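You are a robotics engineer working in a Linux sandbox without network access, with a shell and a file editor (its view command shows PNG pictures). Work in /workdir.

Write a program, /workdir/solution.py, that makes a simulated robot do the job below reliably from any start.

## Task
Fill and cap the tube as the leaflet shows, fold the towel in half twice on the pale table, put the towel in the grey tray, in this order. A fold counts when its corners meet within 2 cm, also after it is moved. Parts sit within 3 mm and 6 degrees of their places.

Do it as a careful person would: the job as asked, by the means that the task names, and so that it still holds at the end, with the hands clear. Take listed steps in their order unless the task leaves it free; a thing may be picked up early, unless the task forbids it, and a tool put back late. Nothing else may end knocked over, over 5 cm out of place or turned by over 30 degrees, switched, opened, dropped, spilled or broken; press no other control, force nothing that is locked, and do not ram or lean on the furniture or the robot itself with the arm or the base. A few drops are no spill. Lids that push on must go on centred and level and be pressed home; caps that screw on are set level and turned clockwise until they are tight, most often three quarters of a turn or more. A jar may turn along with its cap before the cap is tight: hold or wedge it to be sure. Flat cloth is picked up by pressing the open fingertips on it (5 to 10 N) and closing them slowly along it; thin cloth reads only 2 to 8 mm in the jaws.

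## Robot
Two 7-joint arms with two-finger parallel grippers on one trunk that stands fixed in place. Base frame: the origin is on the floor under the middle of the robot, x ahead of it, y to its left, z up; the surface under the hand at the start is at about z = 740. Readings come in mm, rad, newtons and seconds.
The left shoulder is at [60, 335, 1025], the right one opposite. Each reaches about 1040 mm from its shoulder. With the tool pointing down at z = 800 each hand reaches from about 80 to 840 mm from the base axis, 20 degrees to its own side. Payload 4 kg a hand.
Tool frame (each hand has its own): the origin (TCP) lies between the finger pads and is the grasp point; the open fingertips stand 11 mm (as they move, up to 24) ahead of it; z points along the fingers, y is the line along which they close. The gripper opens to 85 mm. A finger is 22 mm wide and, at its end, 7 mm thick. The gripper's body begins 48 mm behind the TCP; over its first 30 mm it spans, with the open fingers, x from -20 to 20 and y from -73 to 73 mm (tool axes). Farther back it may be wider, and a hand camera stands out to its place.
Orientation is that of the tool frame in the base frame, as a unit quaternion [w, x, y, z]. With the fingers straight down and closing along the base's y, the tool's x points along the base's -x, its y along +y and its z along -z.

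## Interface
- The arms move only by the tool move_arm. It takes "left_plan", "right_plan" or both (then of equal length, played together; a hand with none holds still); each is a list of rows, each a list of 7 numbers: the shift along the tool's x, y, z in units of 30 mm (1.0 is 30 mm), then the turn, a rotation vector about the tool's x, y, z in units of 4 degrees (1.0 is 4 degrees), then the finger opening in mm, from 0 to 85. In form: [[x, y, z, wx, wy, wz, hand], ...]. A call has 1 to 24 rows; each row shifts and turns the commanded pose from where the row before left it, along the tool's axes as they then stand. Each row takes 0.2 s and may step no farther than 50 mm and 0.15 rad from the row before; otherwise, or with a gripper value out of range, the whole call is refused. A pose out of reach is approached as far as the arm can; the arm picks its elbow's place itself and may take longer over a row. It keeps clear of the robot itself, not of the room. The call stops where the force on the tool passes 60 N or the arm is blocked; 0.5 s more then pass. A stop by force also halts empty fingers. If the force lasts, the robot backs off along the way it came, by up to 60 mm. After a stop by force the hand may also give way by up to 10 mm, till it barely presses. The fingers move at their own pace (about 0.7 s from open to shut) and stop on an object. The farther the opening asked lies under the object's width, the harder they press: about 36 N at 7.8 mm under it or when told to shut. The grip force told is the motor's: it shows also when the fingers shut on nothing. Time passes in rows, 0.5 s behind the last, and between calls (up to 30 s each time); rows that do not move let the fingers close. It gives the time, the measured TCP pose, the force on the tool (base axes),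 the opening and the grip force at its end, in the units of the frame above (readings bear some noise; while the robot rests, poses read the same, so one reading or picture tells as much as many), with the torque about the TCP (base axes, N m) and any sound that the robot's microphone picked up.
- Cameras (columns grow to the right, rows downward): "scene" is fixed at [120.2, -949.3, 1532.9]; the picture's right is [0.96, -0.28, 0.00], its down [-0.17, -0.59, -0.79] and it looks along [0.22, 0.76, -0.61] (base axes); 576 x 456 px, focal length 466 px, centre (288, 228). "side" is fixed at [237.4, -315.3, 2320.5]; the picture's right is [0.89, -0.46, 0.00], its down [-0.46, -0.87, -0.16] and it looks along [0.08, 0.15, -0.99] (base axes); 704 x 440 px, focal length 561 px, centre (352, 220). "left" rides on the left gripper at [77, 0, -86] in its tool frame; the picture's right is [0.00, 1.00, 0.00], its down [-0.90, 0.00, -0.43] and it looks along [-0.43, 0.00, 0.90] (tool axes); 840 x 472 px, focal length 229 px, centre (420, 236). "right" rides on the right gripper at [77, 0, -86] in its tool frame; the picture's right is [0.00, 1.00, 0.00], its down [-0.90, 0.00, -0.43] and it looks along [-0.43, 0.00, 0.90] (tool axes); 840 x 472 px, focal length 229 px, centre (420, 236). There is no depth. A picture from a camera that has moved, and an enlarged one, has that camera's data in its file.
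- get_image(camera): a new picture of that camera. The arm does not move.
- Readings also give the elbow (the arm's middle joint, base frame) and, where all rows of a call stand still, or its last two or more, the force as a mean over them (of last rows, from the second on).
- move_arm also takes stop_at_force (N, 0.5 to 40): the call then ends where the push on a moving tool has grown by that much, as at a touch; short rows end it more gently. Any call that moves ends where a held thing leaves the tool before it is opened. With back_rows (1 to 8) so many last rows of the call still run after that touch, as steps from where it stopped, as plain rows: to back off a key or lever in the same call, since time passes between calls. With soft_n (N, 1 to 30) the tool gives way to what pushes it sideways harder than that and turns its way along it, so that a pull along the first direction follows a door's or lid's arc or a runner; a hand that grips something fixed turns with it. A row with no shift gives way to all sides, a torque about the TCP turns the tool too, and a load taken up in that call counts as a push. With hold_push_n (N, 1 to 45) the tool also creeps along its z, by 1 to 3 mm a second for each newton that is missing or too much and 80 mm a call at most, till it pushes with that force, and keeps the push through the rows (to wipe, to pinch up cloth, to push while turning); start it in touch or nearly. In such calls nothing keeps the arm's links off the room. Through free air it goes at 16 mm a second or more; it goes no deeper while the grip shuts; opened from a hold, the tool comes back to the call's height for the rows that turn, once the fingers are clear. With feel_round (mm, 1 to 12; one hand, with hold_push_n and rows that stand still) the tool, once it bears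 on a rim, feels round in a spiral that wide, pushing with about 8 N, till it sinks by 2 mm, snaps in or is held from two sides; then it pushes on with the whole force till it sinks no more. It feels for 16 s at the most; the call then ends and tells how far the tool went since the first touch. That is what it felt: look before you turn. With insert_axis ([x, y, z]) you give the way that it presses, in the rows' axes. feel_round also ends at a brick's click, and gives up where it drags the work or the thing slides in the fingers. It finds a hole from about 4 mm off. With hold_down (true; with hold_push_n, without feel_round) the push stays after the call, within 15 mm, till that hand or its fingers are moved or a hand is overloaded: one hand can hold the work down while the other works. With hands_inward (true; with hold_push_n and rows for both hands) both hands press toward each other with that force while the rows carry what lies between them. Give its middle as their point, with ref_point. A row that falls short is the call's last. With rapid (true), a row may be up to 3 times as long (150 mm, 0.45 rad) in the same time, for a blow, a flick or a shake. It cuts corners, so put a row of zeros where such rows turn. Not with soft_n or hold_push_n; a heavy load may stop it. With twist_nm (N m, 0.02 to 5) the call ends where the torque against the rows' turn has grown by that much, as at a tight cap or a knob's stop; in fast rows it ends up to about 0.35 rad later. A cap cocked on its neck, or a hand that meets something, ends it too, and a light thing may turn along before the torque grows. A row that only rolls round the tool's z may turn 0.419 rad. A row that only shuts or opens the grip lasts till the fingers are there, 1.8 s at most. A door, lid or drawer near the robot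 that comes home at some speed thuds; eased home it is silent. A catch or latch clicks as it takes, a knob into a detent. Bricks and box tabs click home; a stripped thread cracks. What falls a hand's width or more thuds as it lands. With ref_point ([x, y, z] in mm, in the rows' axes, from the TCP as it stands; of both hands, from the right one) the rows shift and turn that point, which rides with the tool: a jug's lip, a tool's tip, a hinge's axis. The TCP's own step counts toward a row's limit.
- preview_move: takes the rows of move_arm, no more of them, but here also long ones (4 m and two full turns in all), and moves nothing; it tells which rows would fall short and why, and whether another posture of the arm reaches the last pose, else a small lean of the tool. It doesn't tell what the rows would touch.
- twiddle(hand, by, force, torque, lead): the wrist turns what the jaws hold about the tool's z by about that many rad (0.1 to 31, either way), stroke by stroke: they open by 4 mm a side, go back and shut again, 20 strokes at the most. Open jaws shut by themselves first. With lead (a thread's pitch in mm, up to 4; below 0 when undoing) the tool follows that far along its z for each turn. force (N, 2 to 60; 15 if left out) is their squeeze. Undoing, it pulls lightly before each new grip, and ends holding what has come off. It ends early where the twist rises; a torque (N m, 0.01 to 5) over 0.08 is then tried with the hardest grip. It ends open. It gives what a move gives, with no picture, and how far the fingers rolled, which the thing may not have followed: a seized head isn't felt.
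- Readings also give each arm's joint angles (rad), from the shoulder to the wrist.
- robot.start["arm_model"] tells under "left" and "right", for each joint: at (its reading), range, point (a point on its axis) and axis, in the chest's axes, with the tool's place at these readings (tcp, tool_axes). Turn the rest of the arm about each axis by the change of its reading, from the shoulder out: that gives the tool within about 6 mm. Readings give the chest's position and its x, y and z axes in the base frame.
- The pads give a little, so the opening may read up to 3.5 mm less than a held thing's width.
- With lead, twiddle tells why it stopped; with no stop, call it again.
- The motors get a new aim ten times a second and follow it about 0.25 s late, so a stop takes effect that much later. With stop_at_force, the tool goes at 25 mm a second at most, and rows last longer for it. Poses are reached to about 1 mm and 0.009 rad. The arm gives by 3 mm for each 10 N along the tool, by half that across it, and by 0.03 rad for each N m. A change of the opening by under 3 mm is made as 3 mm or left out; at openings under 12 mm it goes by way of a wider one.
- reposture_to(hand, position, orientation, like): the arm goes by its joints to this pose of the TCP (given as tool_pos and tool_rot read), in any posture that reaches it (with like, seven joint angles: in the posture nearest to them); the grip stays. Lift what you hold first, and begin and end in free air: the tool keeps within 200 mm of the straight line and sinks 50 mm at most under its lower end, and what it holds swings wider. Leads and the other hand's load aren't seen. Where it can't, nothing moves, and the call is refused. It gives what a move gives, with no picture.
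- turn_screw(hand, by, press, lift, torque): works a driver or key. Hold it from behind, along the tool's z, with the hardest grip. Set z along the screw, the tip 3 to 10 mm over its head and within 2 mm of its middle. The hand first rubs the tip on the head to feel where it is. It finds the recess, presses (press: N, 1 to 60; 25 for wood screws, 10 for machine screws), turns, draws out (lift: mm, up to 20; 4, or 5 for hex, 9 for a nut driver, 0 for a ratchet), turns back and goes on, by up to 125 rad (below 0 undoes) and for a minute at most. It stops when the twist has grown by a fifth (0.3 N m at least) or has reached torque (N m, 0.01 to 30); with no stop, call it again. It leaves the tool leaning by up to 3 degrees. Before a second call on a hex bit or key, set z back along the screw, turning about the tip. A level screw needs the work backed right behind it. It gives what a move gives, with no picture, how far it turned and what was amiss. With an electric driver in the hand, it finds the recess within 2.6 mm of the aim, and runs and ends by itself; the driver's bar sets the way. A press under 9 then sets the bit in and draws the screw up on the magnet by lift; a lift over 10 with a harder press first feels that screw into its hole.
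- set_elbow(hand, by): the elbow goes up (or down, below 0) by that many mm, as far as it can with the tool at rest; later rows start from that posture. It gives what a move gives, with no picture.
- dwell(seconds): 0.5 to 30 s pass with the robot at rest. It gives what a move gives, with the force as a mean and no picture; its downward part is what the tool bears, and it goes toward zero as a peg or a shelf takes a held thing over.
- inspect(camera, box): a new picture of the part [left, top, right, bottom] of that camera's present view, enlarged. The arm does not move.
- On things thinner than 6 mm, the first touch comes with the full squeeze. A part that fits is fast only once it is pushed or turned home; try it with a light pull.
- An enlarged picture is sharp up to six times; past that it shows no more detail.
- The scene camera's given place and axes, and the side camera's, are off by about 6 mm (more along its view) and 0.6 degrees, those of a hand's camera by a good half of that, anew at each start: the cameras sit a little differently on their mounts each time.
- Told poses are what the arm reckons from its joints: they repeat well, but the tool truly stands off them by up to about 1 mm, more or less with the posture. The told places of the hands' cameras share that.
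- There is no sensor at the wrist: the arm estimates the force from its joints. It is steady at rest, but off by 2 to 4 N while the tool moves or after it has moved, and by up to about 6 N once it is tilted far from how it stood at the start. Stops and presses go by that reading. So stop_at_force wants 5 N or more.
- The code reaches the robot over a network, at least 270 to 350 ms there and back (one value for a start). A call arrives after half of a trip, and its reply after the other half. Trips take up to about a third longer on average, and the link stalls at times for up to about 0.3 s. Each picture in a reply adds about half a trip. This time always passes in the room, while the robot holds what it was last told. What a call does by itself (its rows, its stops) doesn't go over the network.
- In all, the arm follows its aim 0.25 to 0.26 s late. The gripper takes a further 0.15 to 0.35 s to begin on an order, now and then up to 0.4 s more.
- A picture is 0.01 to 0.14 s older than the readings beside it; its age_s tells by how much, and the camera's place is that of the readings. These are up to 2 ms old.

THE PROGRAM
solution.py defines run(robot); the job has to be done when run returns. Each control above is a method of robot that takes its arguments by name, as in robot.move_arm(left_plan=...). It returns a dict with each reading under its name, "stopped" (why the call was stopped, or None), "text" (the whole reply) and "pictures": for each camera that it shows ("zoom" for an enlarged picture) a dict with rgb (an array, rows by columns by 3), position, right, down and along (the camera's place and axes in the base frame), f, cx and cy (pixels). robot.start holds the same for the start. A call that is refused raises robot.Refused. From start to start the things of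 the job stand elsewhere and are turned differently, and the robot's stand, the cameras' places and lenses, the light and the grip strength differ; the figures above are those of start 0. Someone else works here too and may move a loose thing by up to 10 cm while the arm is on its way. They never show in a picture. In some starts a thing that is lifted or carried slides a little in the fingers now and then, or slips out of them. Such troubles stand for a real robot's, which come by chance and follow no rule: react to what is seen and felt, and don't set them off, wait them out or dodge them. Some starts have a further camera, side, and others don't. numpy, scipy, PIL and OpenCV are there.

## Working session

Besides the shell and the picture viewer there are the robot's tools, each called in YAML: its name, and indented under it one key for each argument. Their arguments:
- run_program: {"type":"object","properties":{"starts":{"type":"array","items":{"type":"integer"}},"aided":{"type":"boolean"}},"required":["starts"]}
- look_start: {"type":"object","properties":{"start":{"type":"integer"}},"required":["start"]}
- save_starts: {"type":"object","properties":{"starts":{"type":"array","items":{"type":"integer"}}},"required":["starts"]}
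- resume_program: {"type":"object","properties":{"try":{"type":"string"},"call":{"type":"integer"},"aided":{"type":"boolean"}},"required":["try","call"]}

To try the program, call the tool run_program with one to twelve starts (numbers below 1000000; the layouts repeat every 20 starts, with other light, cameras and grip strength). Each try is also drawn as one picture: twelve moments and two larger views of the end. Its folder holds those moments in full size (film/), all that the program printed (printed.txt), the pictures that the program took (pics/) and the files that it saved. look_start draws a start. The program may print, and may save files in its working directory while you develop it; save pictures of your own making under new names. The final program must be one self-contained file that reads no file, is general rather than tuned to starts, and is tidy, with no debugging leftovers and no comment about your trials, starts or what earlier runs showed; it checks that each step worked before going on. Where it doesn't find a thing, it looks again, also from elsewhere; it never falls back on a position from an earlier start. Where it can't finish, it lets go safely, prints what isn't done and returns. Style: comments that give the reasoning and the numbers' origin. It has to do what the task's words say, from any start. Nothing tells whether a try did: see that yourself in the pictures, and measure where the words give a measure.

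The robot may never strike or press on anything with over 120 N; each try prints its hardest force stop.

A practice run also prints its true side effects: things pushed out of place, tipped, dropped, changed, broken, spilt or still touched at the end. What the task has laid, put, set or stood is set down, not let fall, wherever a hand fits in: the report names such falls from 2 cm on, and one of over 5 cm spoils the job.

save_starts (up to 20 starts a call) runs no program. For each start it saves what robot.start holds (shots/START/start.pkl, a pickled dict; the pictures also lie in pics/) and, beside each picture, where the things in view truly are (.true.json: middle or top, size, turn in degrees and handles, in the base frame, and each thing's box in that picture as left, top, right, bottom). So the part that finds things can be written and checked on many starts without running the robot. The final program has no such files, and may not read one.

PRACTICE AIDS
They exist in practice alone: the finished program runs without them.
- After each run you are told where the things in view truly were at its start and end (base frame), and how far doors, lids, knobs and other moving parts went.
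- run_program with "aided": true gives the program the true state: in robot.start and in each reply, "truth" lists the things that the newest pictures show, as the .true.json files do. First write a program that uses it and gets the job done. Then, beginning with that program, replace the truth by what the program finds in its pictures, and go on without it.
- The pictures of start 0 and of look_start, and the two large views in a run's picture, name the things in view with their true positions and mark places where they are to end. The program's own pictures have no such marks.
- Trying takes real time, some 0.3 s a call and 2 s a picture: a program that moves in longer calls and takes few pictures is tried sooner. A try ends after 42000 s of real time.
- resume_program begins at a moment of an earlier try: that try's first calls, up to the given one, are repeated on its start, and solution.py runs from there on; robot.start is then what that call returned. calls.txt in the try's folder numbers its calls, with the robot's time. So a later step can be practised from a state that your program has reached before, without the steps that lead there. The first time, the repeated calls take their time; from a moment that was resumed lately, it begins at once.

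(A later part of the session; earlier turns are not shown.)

View /workdir/view/a.png

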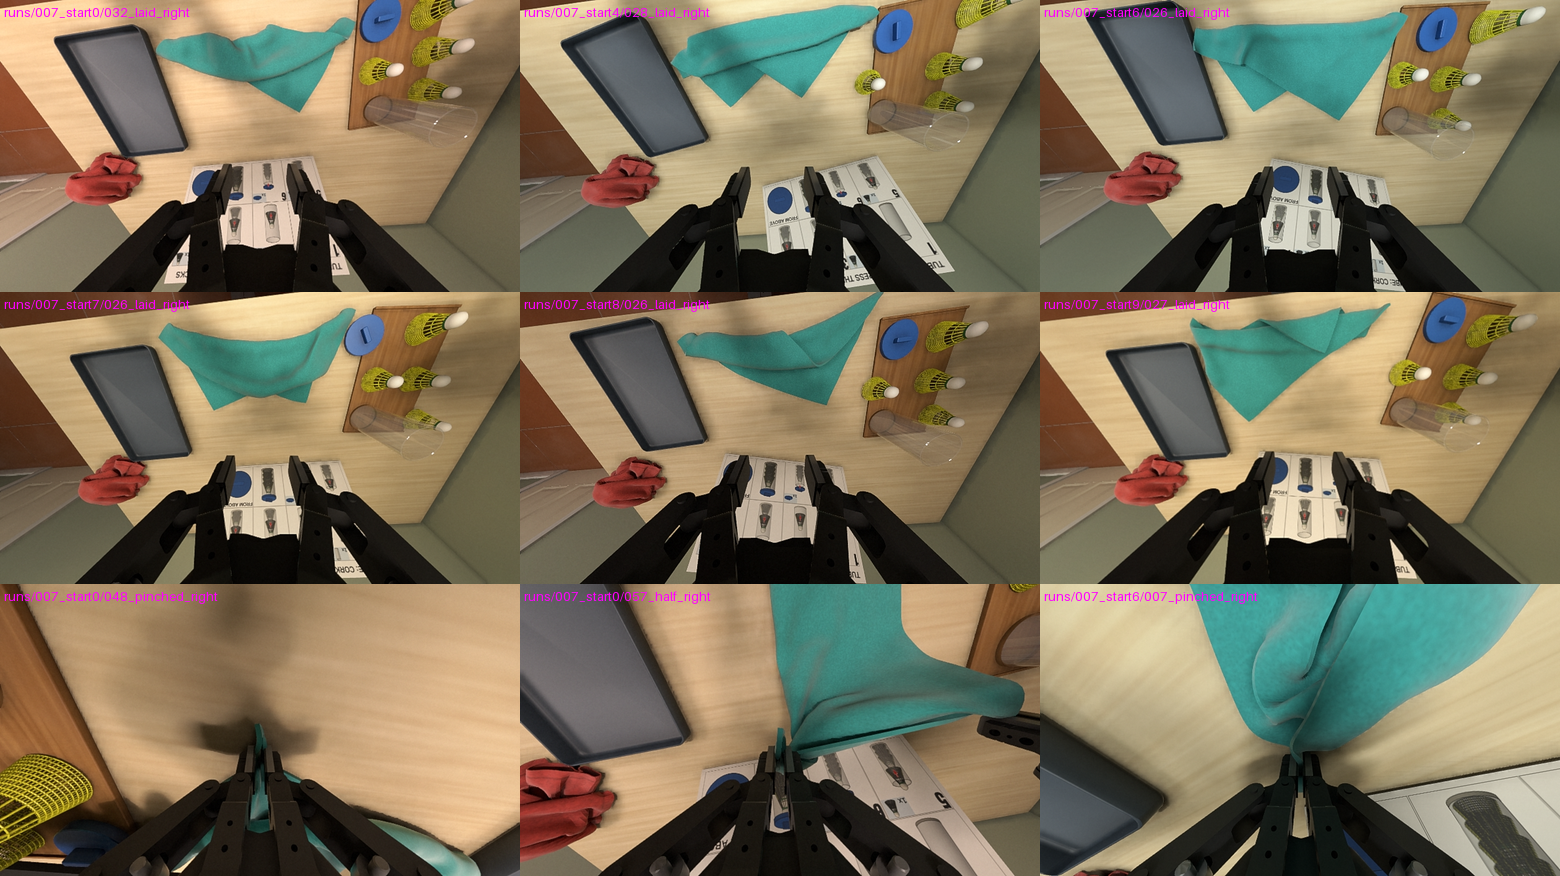

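```bash
cd /workdir && ls -la . src dev runs && wc -l src/*.py
```

```text
.:
total 100
drwxr-xr-x  9 agent agent  4096 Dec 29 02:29 .
drwxr-xr-x 22 root  root   4096 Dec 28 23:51 ..
drwxr-xr-x  2 agent agent  4096 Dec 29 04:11 dev
drwxr-xr-x  2 agent agent  4096 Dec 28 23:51 pics
drwxr-xr-x 40 agent agent  4096 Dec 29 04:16 runs
drwxr-xr-x 22 agent agent  4096 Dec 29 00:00 shots
-rw-r--r--  1 agent agent 56665 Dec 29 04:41 solution.py
drwxr-xr-x  2 agent agent  4096 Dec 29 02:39 src
drwxr-xr-x  3 agent agent  4096 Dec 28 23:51 start0
drwxr-xr-x  2 agent agent  4096 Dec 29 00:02 view

dev:
total 112
drwxr-xr-x 2 agent agent 4096 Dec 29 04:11 .
drwxr-xr-x 9 agent agent 4096 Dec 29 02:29 ..
-rw-r--r-- 1 agent agent 5719 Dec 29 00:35 base.py
-rw-r--r-- 1 agent agent 2965 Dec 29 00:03 base0.py
-rw-r--r-- 1 agent agent 4278 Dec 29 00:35 cloth0.py
-rw-r--r-- 1 agent agent 1818 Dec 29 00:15 e2.py
-rw-r--r-- 1 agent agent 1637 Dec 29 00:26 e3.py
-rw-r--r-- 1 agent agent 2783 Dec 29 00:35 e4.py
-rw-r--r-- 1 agent agent  431 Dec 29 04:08 jr.py
-rw-r--r-- 1 agent agent 1109 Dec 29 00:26 kin.py
-rw-r--r-- 1 agent agent  705 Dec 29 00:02 mont.py
-rw-r--r-- 1 agent agent  852 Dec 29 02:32 q1.py
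-rw-r--r-- 1 agent agent 1271 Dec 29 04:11 q10.py
-rw-r--r-- 1 agent agent 1301 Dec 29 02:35 q2.py
-rw-r--r-- 1 agent agent 1199 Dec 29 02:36 q3.py
-rw-r--r-- 1 agent agent  824 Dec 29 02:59 q4.py
-rw-r--r-- 1 agent agent 2548 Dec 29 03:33 q5.py
-rw-r--r-- 1 agent agent  831 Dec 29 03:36 q6.py
-rw-r--r-- 1 agent agent  869 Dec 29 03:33 q7.py
-rw-r--r-- 1 agent agent  779 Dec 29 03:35 q8.py
-rw-r--r-- 1 agent agent 1005 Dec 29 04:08 q9.py
-rw-r--r-- 1 agent agent  545 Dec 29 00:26 showlog.py
-rw-r--r-- 1 agent agent  443 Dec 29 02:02 t0.py
-rw-r--r-- 1 agent agent 2729 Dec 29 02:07 t1.py
-rw-r--r-- 1 agent agent  565 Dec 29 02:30 tv.py
-rw-r--r-- 1 agent agent  871 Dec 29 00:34 vis.py

runs:
total 168
drwxr-xr-x 40 agent agent  4096 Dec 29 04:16 .
drwxr-xr-x  9 agent agent  4096 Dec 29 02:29 ..
drwxr-xr-x  4 agent agent  4096 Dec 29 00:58 007_start0
drwxr-xr-x  4 agent agent  4096 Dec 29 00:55 007_start1
drwxr-xr-x  4 agent agent  4096 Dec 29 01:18 007_start3
drwxr-xr-x  4 agent agent  4096 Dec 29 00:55 007_start4
drwxr-xr-x  4 agent agent  4096 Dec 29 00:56 007_start6
drwxr-xr-x  4 agent agent  4096 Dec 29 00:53 007_start7
drwxr-xr-x  4 agent agent  4096 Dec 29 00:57 007_start8
drwxr-xr-x  4 agent agent  4096 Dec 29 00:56 007_start9
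drwxr-xr-x  4 agent agent  4096 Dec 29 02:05 008_start0
drwxr-xr-x  4 agent agent  4096 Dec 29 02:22 009_start0
drwxr-xr-x  4 agent agent  4096 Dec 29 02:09 009_start1
drwxr-xr-x  4 agent agent  4096 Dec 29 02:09 009_start14
drwxr-xr-x  4 agent agent  4096 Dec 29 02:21 009_start16
drwxr-xr-x  4 agent agent  4096 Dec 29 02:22 009_start2
drwxr-xr-x  4 agent agent  4096 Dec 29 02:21 009_start4
drwxr-xr-x  4 agent agent  4096 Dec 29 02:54 010_start0
drwxr-xr-x  4 agent agent  4096 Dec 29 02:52 010_start1
drwxr-xr-x  4 agent agent  4096 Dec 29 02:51 010_start10
drwxr-xr-x  4 agent agent  4096 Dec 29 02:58 010_start14
drwxr-xr-x  4 agent agent  4096 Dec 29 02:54 010_start16
drwxr-xr-x  4 agent agent  4096 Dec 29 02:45 010_start2
drwxr-xr-x  4 agent agent  4096 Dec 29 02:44 010_start4
drwxr-xr-x  4 agent agent  4096 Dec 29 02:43 010_start7
drwxr-xr-x  4 agent agent  4096 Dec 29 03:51 012_start1
drwxr-xr-x  4 agent agent  4096 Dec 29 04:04 012_start12
drwxr-xr-x  4 agent agent  4096 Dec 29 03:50 012_start16
drwxr-xr-x  4 agent agent  4096 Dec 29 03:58 012_start18
drwxr-xr-x  4 agent agent  4096 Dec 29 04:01 012_start19
drwxr-xr-x  4 agent agent  4096 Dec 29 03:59 012_start2
drwxr-xr-x  4 agent agent  4096 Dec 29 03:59 012_start7
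drwxr-xr-x  4 agent agent  4096 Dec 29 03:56 012_start8
drwxr-xr-x  4 agent agent  4096 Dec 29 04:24 013_start0
drwxr-xr-x  4 agent agent 12288 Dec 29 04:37 013_start1
drwxr-xr-x  4 agent agent  4096 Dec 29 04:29 013_start13
drwxr-xr-x  4 agent agent  4096 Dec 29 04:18 013_start16
drwxr-xr-x  4 agent agent  4096 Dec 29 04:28 013_start18
drwxr-xr-x  4 agent agent  4096 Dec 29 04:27 013_start5
drwxr-xr-x  4 agent agent  4096 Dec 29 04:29 013_start8

src:
total 72
drwxr-xr-x 2 agent agent  4096 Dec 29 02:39 .
drwxr-xr-x 9 agent agent  4096 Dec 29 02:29 ..
-rw-r--r-- 1 agent agent  3140 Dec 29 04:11 a_geom.py
-rw-r--r-- 1 agent agent  7639 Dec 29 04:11 b_view.py
-rw-r--r-- 1 agent agent 11006 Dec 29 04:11 c_parts.py
-rw-r--r-- 1 agent agent  5904 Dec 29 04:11 d_arms.py
-rw-r--r-- 1 agent agent 25817 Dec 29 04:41 e_tube.py
-rw-r--r-- 1 agent agent  3027 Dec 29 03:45 zdev.py
  104 src/a_geom.py
  159 src/b_view.py
  228 src/c_parts.py
  120 src/d_arms.py
  505 src/e_tube.py
   48 src/zdev.py
 1164 total
```

```bash
cd /workdir && cat src/a_geom.py src/b_view.py src/d_arms.py
```

```text
"""Fills and caps the shuttle tube, folds the towel twice and lays it in the tray.

Lengths are in mm and angles in degrees, in the base frame unless said otherwise.
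"""
from functools import cached_property

import cv2
import numpy as np
from scipy import ndimage
from scipy.optimize import least_squares
from scipy.spatial.transform import Rotation

HANDS = ("left", "right")
UP = np.array([0.0, 0.0, 1.0])
DOWN = np.diag([-1.0, 1.0, -1.0])  # tool axes with the fingers down, closing along y
TABLE = 740.0


class Failed(Exception):
    """A step that could not be done, even when tried again."""


class Dropped(Exception):
    """What a hand carried has left it."""


# ---------------------------------------------------------------- geometry

def length(v):
    return float(np.linalg.norm(v))


def unit(v):
    return np.asarray(v, float) / max(length(v), 1e-9)


def heading(v):
    return float(np.degrees(np.arctan2(v[1], v[0])))


def toward(angle):
    return np.array([np.cos(np.radians(angle)), np.sin(np.radians(angle))])


def at(xy, z):
    return np.array([xy[0], xy[1], z], float)


def turn(vector):
    """The matrix of a rotation vector given in degrees."""
    return Rotation.from_rotvec(np.radians(vector)).as_matrix()


def angle_between(a, b):
    return float(np.degrees(np.arccos(np.clip(unit(a) @ unit(b), -1, 1))))


def swing(a, b):
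    """The least rotation that takes direction a to direction b."""
    return turn(unit(np.cross(a, b)) * angle_between(a, b))


class Pose:
    """A tool pose. yaw turns the down-pointing hand about the vertical and is not wrapped,
    as the wrist has end stops. lean is level, and tells where the fingers point and how far."""

    def __init__(self, p, yaw, lean=(0, 0)):
        self.p, self.yaw, self.lean = np.array(p, float), float(yaw), np.array(lean, float)

    @classmethod
    def of(cls, p, axes, near_yaw):
        lean = unit(axes[:2, 2]) * angle_between(axes[:, 2], -UP)
        yaw = heading(-(swing(axes[:, 2], -UP) @ axes)[:, 0])
        return cls(p, yaw + 360 * round((near_yaw - yaw) / 360), lean)

    @cached_property
    def axes(self):
        return turn([self.lean[1], -self.lean[0], 0]) @ turn([0, 0, self.yaw]) @ DOWN

    def but(self, p=None, z=None, by=(0, 0, 0), yaw=None, lean=None):
        q = self.p.copy()
        if p is not None:
            q[:len(p)] = p
        if z is not None:
            q[2] = z
        q[:len(by)] += by
        return Pose(q, self.yaw if yaw is None else yaw, self.lean if lean is None else lean)

    def mix(self, other, t):
        return Pose(self.p + t * (other.p - self.p), self.yaw + t * (other.yaw - self.yaw),
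                    self.lean + t * (other.lean - self.lean))

    def to_base(self, points):
        return self.p + np.asarray(points) @ self.axes.T

    def to_tool(self, points):
        return (np.asarray(points) - self.p) @ self.axes


def finger_reach(opening):
    """How far the fingertips stand ahead of the TCP. They swing on 57 mm links, from the
    stated 11 mm when open to 24 mm when shut."""
    return 24 - 57 * (0.9956 - np.sqrt(1 - (opening / 114 - 0.094) ** 2))


# ---------------------------------------------------------------- pictures

class View:
    """A picture with its camera. mount corrects the camera's told place (three shifts and
    three turns in its own axes)."""

    def __init__(self, picture, mount=np.zeros(6)):
        self.picture = picture
        self.rgb = np.asarray(picture["rgb"])
        self.f, self.centre = picture["f"], np.array([picture["cx"], picture["cy"]], float)
        self.remount(mount)

    def remount(self, mount):
        told = np.array([self.picture[k] for k in ("right", "down", "along")], float).T
        self.eye = np.array(self.picture["position"], float) + told @ mount[:3]
        self.axes = told @ turn(mount[3:])

    # Ratios of colours hardly change with shade or exposure. The added 8 grey levels keep
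    # the grain of dark pixels out of them.
    @cached_property
    def logs(self):
        return np.log(cv2.GaussianBlur(self.rgb.astype(np.float32), (0, 0), 0.8) + 8)

    @cached_property
    def blue(self):
        """High on the cap, and higher on corks and clear plastic than on any wood."""
        return self.logs[..., 2] - self.logs[..., 0]

    @cached_property
    def yellow(self):
        """High on the shuttles' skirts alone."""
        red, green, blue = np.moveaxis(self.logs, -1, 0)
        return green - blue - abs(green - red)

    @cached_property
    def is_yellow(self):
        return self.yellow > np.median(self.yellow) + 0.25

    @cached_property
    def clear(self):
        """Blue, but for the skirts and their mirror images in the tube's wall."""
        skirts = cv2.dilate(np.uint8(self.yellow > np.median(self.yellow) + 0.15), np.ones((5, 5)))
        return np.where(skirts, np.float32(np.nan), self.blue)

    @cached_property
    def green(self):
        """High on the towel and on the band under each cork."""
        return self.logs[..., 1] - np.maximum(self.logs[..., 0], self.logs[..., 2])

    def pixels(self, points):
        local = (np.asarray(points, float) - self.eye) @ self.axes
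        return self.centre + self.f * local[..., :2] / np.maximum(local[..., 2:], 1e-3)

    def on_level(self, pixels, z):
        """Where the rays through these pixels meet the height z."""
        flat = (np.asarray(pixels, float) - self.centre) / self.f
        rays = flat @ self.axes[:, :2].T + self.axes[:, 2]
        return self.eye + rays * (z - self.eye[2]) / rays[..., 2:]

    @staticmethod
    def read(image, pixels, outside=np.nan):
        grid = np.clip(pixels - 0.5, -9, 9999).astype(np.float32)
        return cv2.remap(image, grid[..., 0], grid[..., 1], cv2.INTER_LINEAR,
                         borderValue=(outside,) * 3)

    def plan(self, image, z, low, high, outside=np.nan):
        """The image as a map of the level z, 1 mm a cell; [i, j] lies at low + (i, j)."""
        x, y = np.meshgrid(np.arange(low[0], high[0]), np.arange(low[1], high[1]), indexing="ij")
        return self.read(image, self.pixels(np.stack([x, y, np.full(x.shape, z)], -1)), outside)


class Ring:
    """A circle that shows in one channel of a picture as a step down from its inside to its
    outside. Only the part within `arc` degrees of the direction `side` is used."""

    def __init__(self, view, channel, centre, axis, radius, side=UP, arc=180):
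        self.view, self.channel = view, channel
        axis = unit(axis)
        side = side if arc < 180 else np.array([1, 0.3, 0])
        first = unit(side - (side @ axis) * axis)
        angles = np.radians(np.linspace(-arc, arc, 72))[:, None]
        self.outward = np.cos(angles) * first + np.sin(angles) * np.cross(axis, first)
        self.points = centre + radius * self.outward

    def find_edges(self, reach):
        """Finds the steepest step up to `reach` mm off each point of the ring."""
        middle = self.view.pixels(self.points)
        along = np.gradient(middle, axis=0)
        normal = along[:, ::-1] * [1, -1] / (np.linalg.norm(along, axis=1, keepdims=True) + 1e-9)
        normal *= np.sign(((self.view.pixels(self.points + self.outward) - middle) * normal).sum())
        scale = self.view.f / ((self.points - self.view.eye) @ self.view.axes[:, 2])  # px per mm
        gap = max(0.8, 1 / scale.mean())
        offsets = np.linspace(-reach, reach, 41)
        inside, outside = (
            self.view.read(getattr(self.view, self.channel), middle[:, None]
                           + (offsets + shift)[None, :, None] * (scale[:, None] * normal)[:, None])
            for shift in (-gap, gap))
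        steps = ndimage.uniform_filter1d(np.nan_to_num(inside - outside), 3, axis=0)
        best = steps.argmax(axis=1)
        strength = np.where((best > 0) & (best < 40), steps.max(axis=1), 0)
        self.usable = strength > max(0.2 * np.median(strength), 0.01)
        self.found = middle + (offsets[best] * scale)[:, None] * normal
        self.normal = normal / scale[:, None]

    def misfit(self, ring):
        """How far (mm) the edges found for this ring lie from another one."""
        return ((ring.view.pixels(ring.points) - self.found) * self.normal).sum(axis=1)[self.usable]


def ring_votes(plan, radius, faint):
    """At each cell of a map, the share of a ring around it on which the map falls outward.
    Slopes above `faint` (per mm) all count alike, so a whole weak ring beats a crisp arc."""
    gx, gy = np.nan_to_num(np.gradient(cv2.GaussianBlur(plan, (0, 0), 1.5)))
    size = np.maximum(np.hypot(gx, gy), faint)
    x, y = np.mgrid[-50:51, -50:51]
    r = np.maximum(np.hypot(x, y), 1)
    band = abs(r - radius) < 1.5
    return -sum(cv2.filter2D(g / size, -1, (band * d / r / band.sum()).astype(np.float32))
                for g, d in ((gx, x), (gy, y)))


def line_votes(plan, radius, faint):
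    """The same for a thin bright ring: the share of it that stands above the map 3 mm to
    either side. The edge of a solid thing earns nothing."""
    def shifted(image, by):
        return cv2.warpAffine(image, np.float32([[1, 0, -by[1]], [0, 1, -by[0]]]), image.shape[::-1])

    plan = cv2.GaussianBlur(np.nan_to_num(plan, nan=9), (0, 0), 0.8)
    total = 0
    for angle in np.arange(0, 180, 7.5):
        out, along = toward(angle), toward(angle + 90)
        line = (plan + shifted(plan, 2 * along) + shifted(plan, -2 * along)) / 3
        crest = np.clip((line - np.maximum(shifted(line, 3 * out), shifted(line, -3 * out)) - 0.002) / faint, 0, 1)
        crest = np.maximum(shifted(crest, out), shifted(crest, -out))  # a millimetre of leeway
        total = total + shifted(crest, radius * out) + shifted(crest, -radius * out)
    return total / 48


def fit_rings(rings_of, guess, spread, reaches=(6, 3, 2)):
    """Fits the figures of a model, rings_of(figures), to the edges in its pictures. Each figure
    is held to its guess by its spread. Returns them and the share of the rings that was seen."""
    guess = np.array(guess, float)
    figures = guess.copy()
    for reach in reaches:
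        seen = rings_of(figures)
        for ring in seen:
            ring.find_edges(reach)

        def misfit(trial):
            off = np.concatenate([a.misfit(b) for a, b in zip(seen, rings_of(trial))])
            # The logarithm lets stray edges go; neighbouring points err alike, hence the third.
            soft = np.sign(off) * np.sqrt(np.log1p((off / (0.25 * reach)) ** 2))
            return np.concatenate([soft / 3, (trial - guess) / spread])

        figures = least_squares(misfit, figures, x_scale=spread, max_nfev=15).x
    shares = [np.sum(abs(a.misfit(b)) < 0.8) / len(a.points) for a, b in zip(seen, rings_of(figures))]
    return figures, np.array(shares)


# ---------------------------------------------------------------- arms

SHOULDER = {"left": np.array([60.0, 335, 1025]), "right": np.array([60.0, -335, 1025])}
WRIST, UPPER_ARM, FOREARM = 309.0, 421.0, 314.0  # from the arm model


def box_points(*spans):
    return np.stack(np.meshgrid(*(np.linspace(a, b, 5) for a, b in spans)), -1).reshape(-1, 3)


# The hand in its own axes: half-open fingers, linkage, body, the camera and the block opposite.
HAND_SHAPE = np.vstack([box_points((-11, 11), (-36, 36), (-20, 20)),
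                        box_points((-20, 20), (-73, 73), (-85, -20)),
                        box_points((-40, 40), (-42, 42), (-200, -85)),
                        box_points((60, 112), (-22, 22), (-125, -82)),
                        box_points((-56, -28), (-18, 18), (-115, -82))])


def strain(hand, pose):
    """0 for a pose that the arm takes with ease. It grows as the elbow nears its fold stop (at
    241 mm from shoulder to wrist) or its full stretch, and as the upper arm nears the vertical,
    where the shoulder's joints wind up."""
    wrist = pose.p - WRIST * pose.axes[:, 2] - SHOULDER[hand]
    span = length(wrist)
    lift = np.arccos(np.clip((UPPER_ARM ** 2 + span ** 2 - FOREARM ** 2) / (2 * UPPER_ARM * span), -1, 1))
    upper_arm = np.degrees(np.arcsin(wrist[2] / span) + lift)
    return max(0, 275 - span) / 10 + max(0, span - 690) / 10 + max(0, upper_arm - 85) / 10


class Arms:
    """The robot, moved by poses instead of rows."""

    def __init__(self, robot):
        self.robot, self.now = robot, robot.start
        self.yaw = {hand: 0.0 for hand in HANDS}
        self.opening = {hand: 85.0 for hand in HANDS}
        self.mount = {hand: np.zeros(6) for hand in HANDS}

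    def pose(self, hand):
        w, x, y, z = self.now[hand + "_tool_rot"]
        pose = Pose.of(self.now[hand + "_tool_pos"], Rotation.from_quat([x, y, z, w]).as_matrix(), self.yaw[hand])
        self.yaw[hand] = pose.yaw
        return pose

    def width(self, hand):
        return self.now[hand + "_grip_width"]

    def look(self, camera):
        return View(self.robot.get_image(camera=camera)["pictures"][camera], self.mount.get(camera, np.zeros(6)))

    def enlarge(self, hand, view, points, margin):
        """A closer look at the part of a hand's present view that holds these points."""
        around = np.array(points)[:, None] + margin * np.vstack([view.axes.T[:2], -view.axes.T[:2]])
        pixels = view.pixels(around.reshape(-1, 3))
        size = np.array(view.rgb.shape[1::-1])
        box = [*np.clip(pixels.min(axis=0), 0, size - 40), *np.clip(pixels.max(axis=0), 40, size)]
        return View(self.robot.inspect(camera=hand, box=[int(v) for v in box])["pictures"]["zoom"], self.mount[hand])

    def play(self, rows, **options):
        """Runs rows for one or both hands; True if none was stopped."""
        count = len(next(iter(rows.values())))
        for first in range(0, count, 24):
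            plans = {hand + "_plan": plan[first:first + 24] for hand, plan in rows.items()}
            self.now = self.robot.move_arm(**plans, **options)
            for hand in rows:
                self.pose(hand)
            if self.now["stopped"] or "out of reach" in self.now["text"]:
                return False
        return True

    def move(self, ways, step=45.0, **options):
        """Takes each hand in ways through its pose or list of poses, in step with the other,
        at `step` mm a row at most. True if they got there."""
        ways = {hand: way if isinstance(way, list) else [way] for hand, way in ways.items()}
        last = {hand: self.pose(hand) for hand in ways}
        rows = {hand: [] for hand in ways}
        for leg in range(max(map(len, ways.values()))):
            legs = {hand: (last[hand], way[min(leg, len(way) - 1)]) for hand, way in ways.items()}
            # A row may turn by 8.6 degrees.
            count = int(max(max(length(b.p - a.p) / step, np.hypot(b.yaw - a.yaw, length(b.lean - a.lean)) / 7.5)
                            for a, b in legs.values())) + 1
            for hand, (start, end) in legs.items():
                for i in range(1, count + 1):
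                    a, b = last[hand], start.mix(end, i / count)
                    twist = Rotation.from_matrix(a.axes.T @ b.axes).as_rotvec(degrees=True)
                    rows[hand].append([float(v) for v in (*a.to_tool(b.p) / 30, *twist / 4, self.opening[hand])])
                    last[hand] = b
        done = self.play(rows, **options)
        if done:
            self.yaw.update({hand: last[hand].yaw for hand in ways})
        return done

    def go(self, hand, way, step=45.0):
        """A move through free air, which has to succeed."""
        if not self.move({hand: way}, step):
            if "left the tool" in (self.now["stopped"] or ""):
                raise Dropped()
            raise Failed(f"the {hand} hand was stopped on its way")

    def raise_elbow(self, hand):
        """Moves leave the elbow swung out a little more each time, in the end as far as the
        wall. Right above the line from shoulder to wrist it is out of everything's way."""
        pose = self.pose(hand)
        sideways = unit(np.cross(pose.p - WRIST * pose.axes[:, 2] - SHOULDER[hand], UP))
        if abs((self.now[hand + "_elbow"] - SHOULDER[hand]) @ sideways) > 70:
            self.now = self.robot.set_elbow(hand=hand, by=200)

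    def settle(self, hand, pose):
        """Goes to a pose, then takes out the millimetre or two that a long move leaves."""
        for _ in range(3):
            self.go(hand, pose, 30)
            if length(self.pose(hand).p - pose.p) < 0.6:
                break

    def fingers(self, hands, openings, **options):
        for hand in hands:
            self.opening[hand] = openings[-1]
        return self.play({hand: [[0.0] * 6 + [float(o)] for o in openings] for hand in hands}, **options)
```

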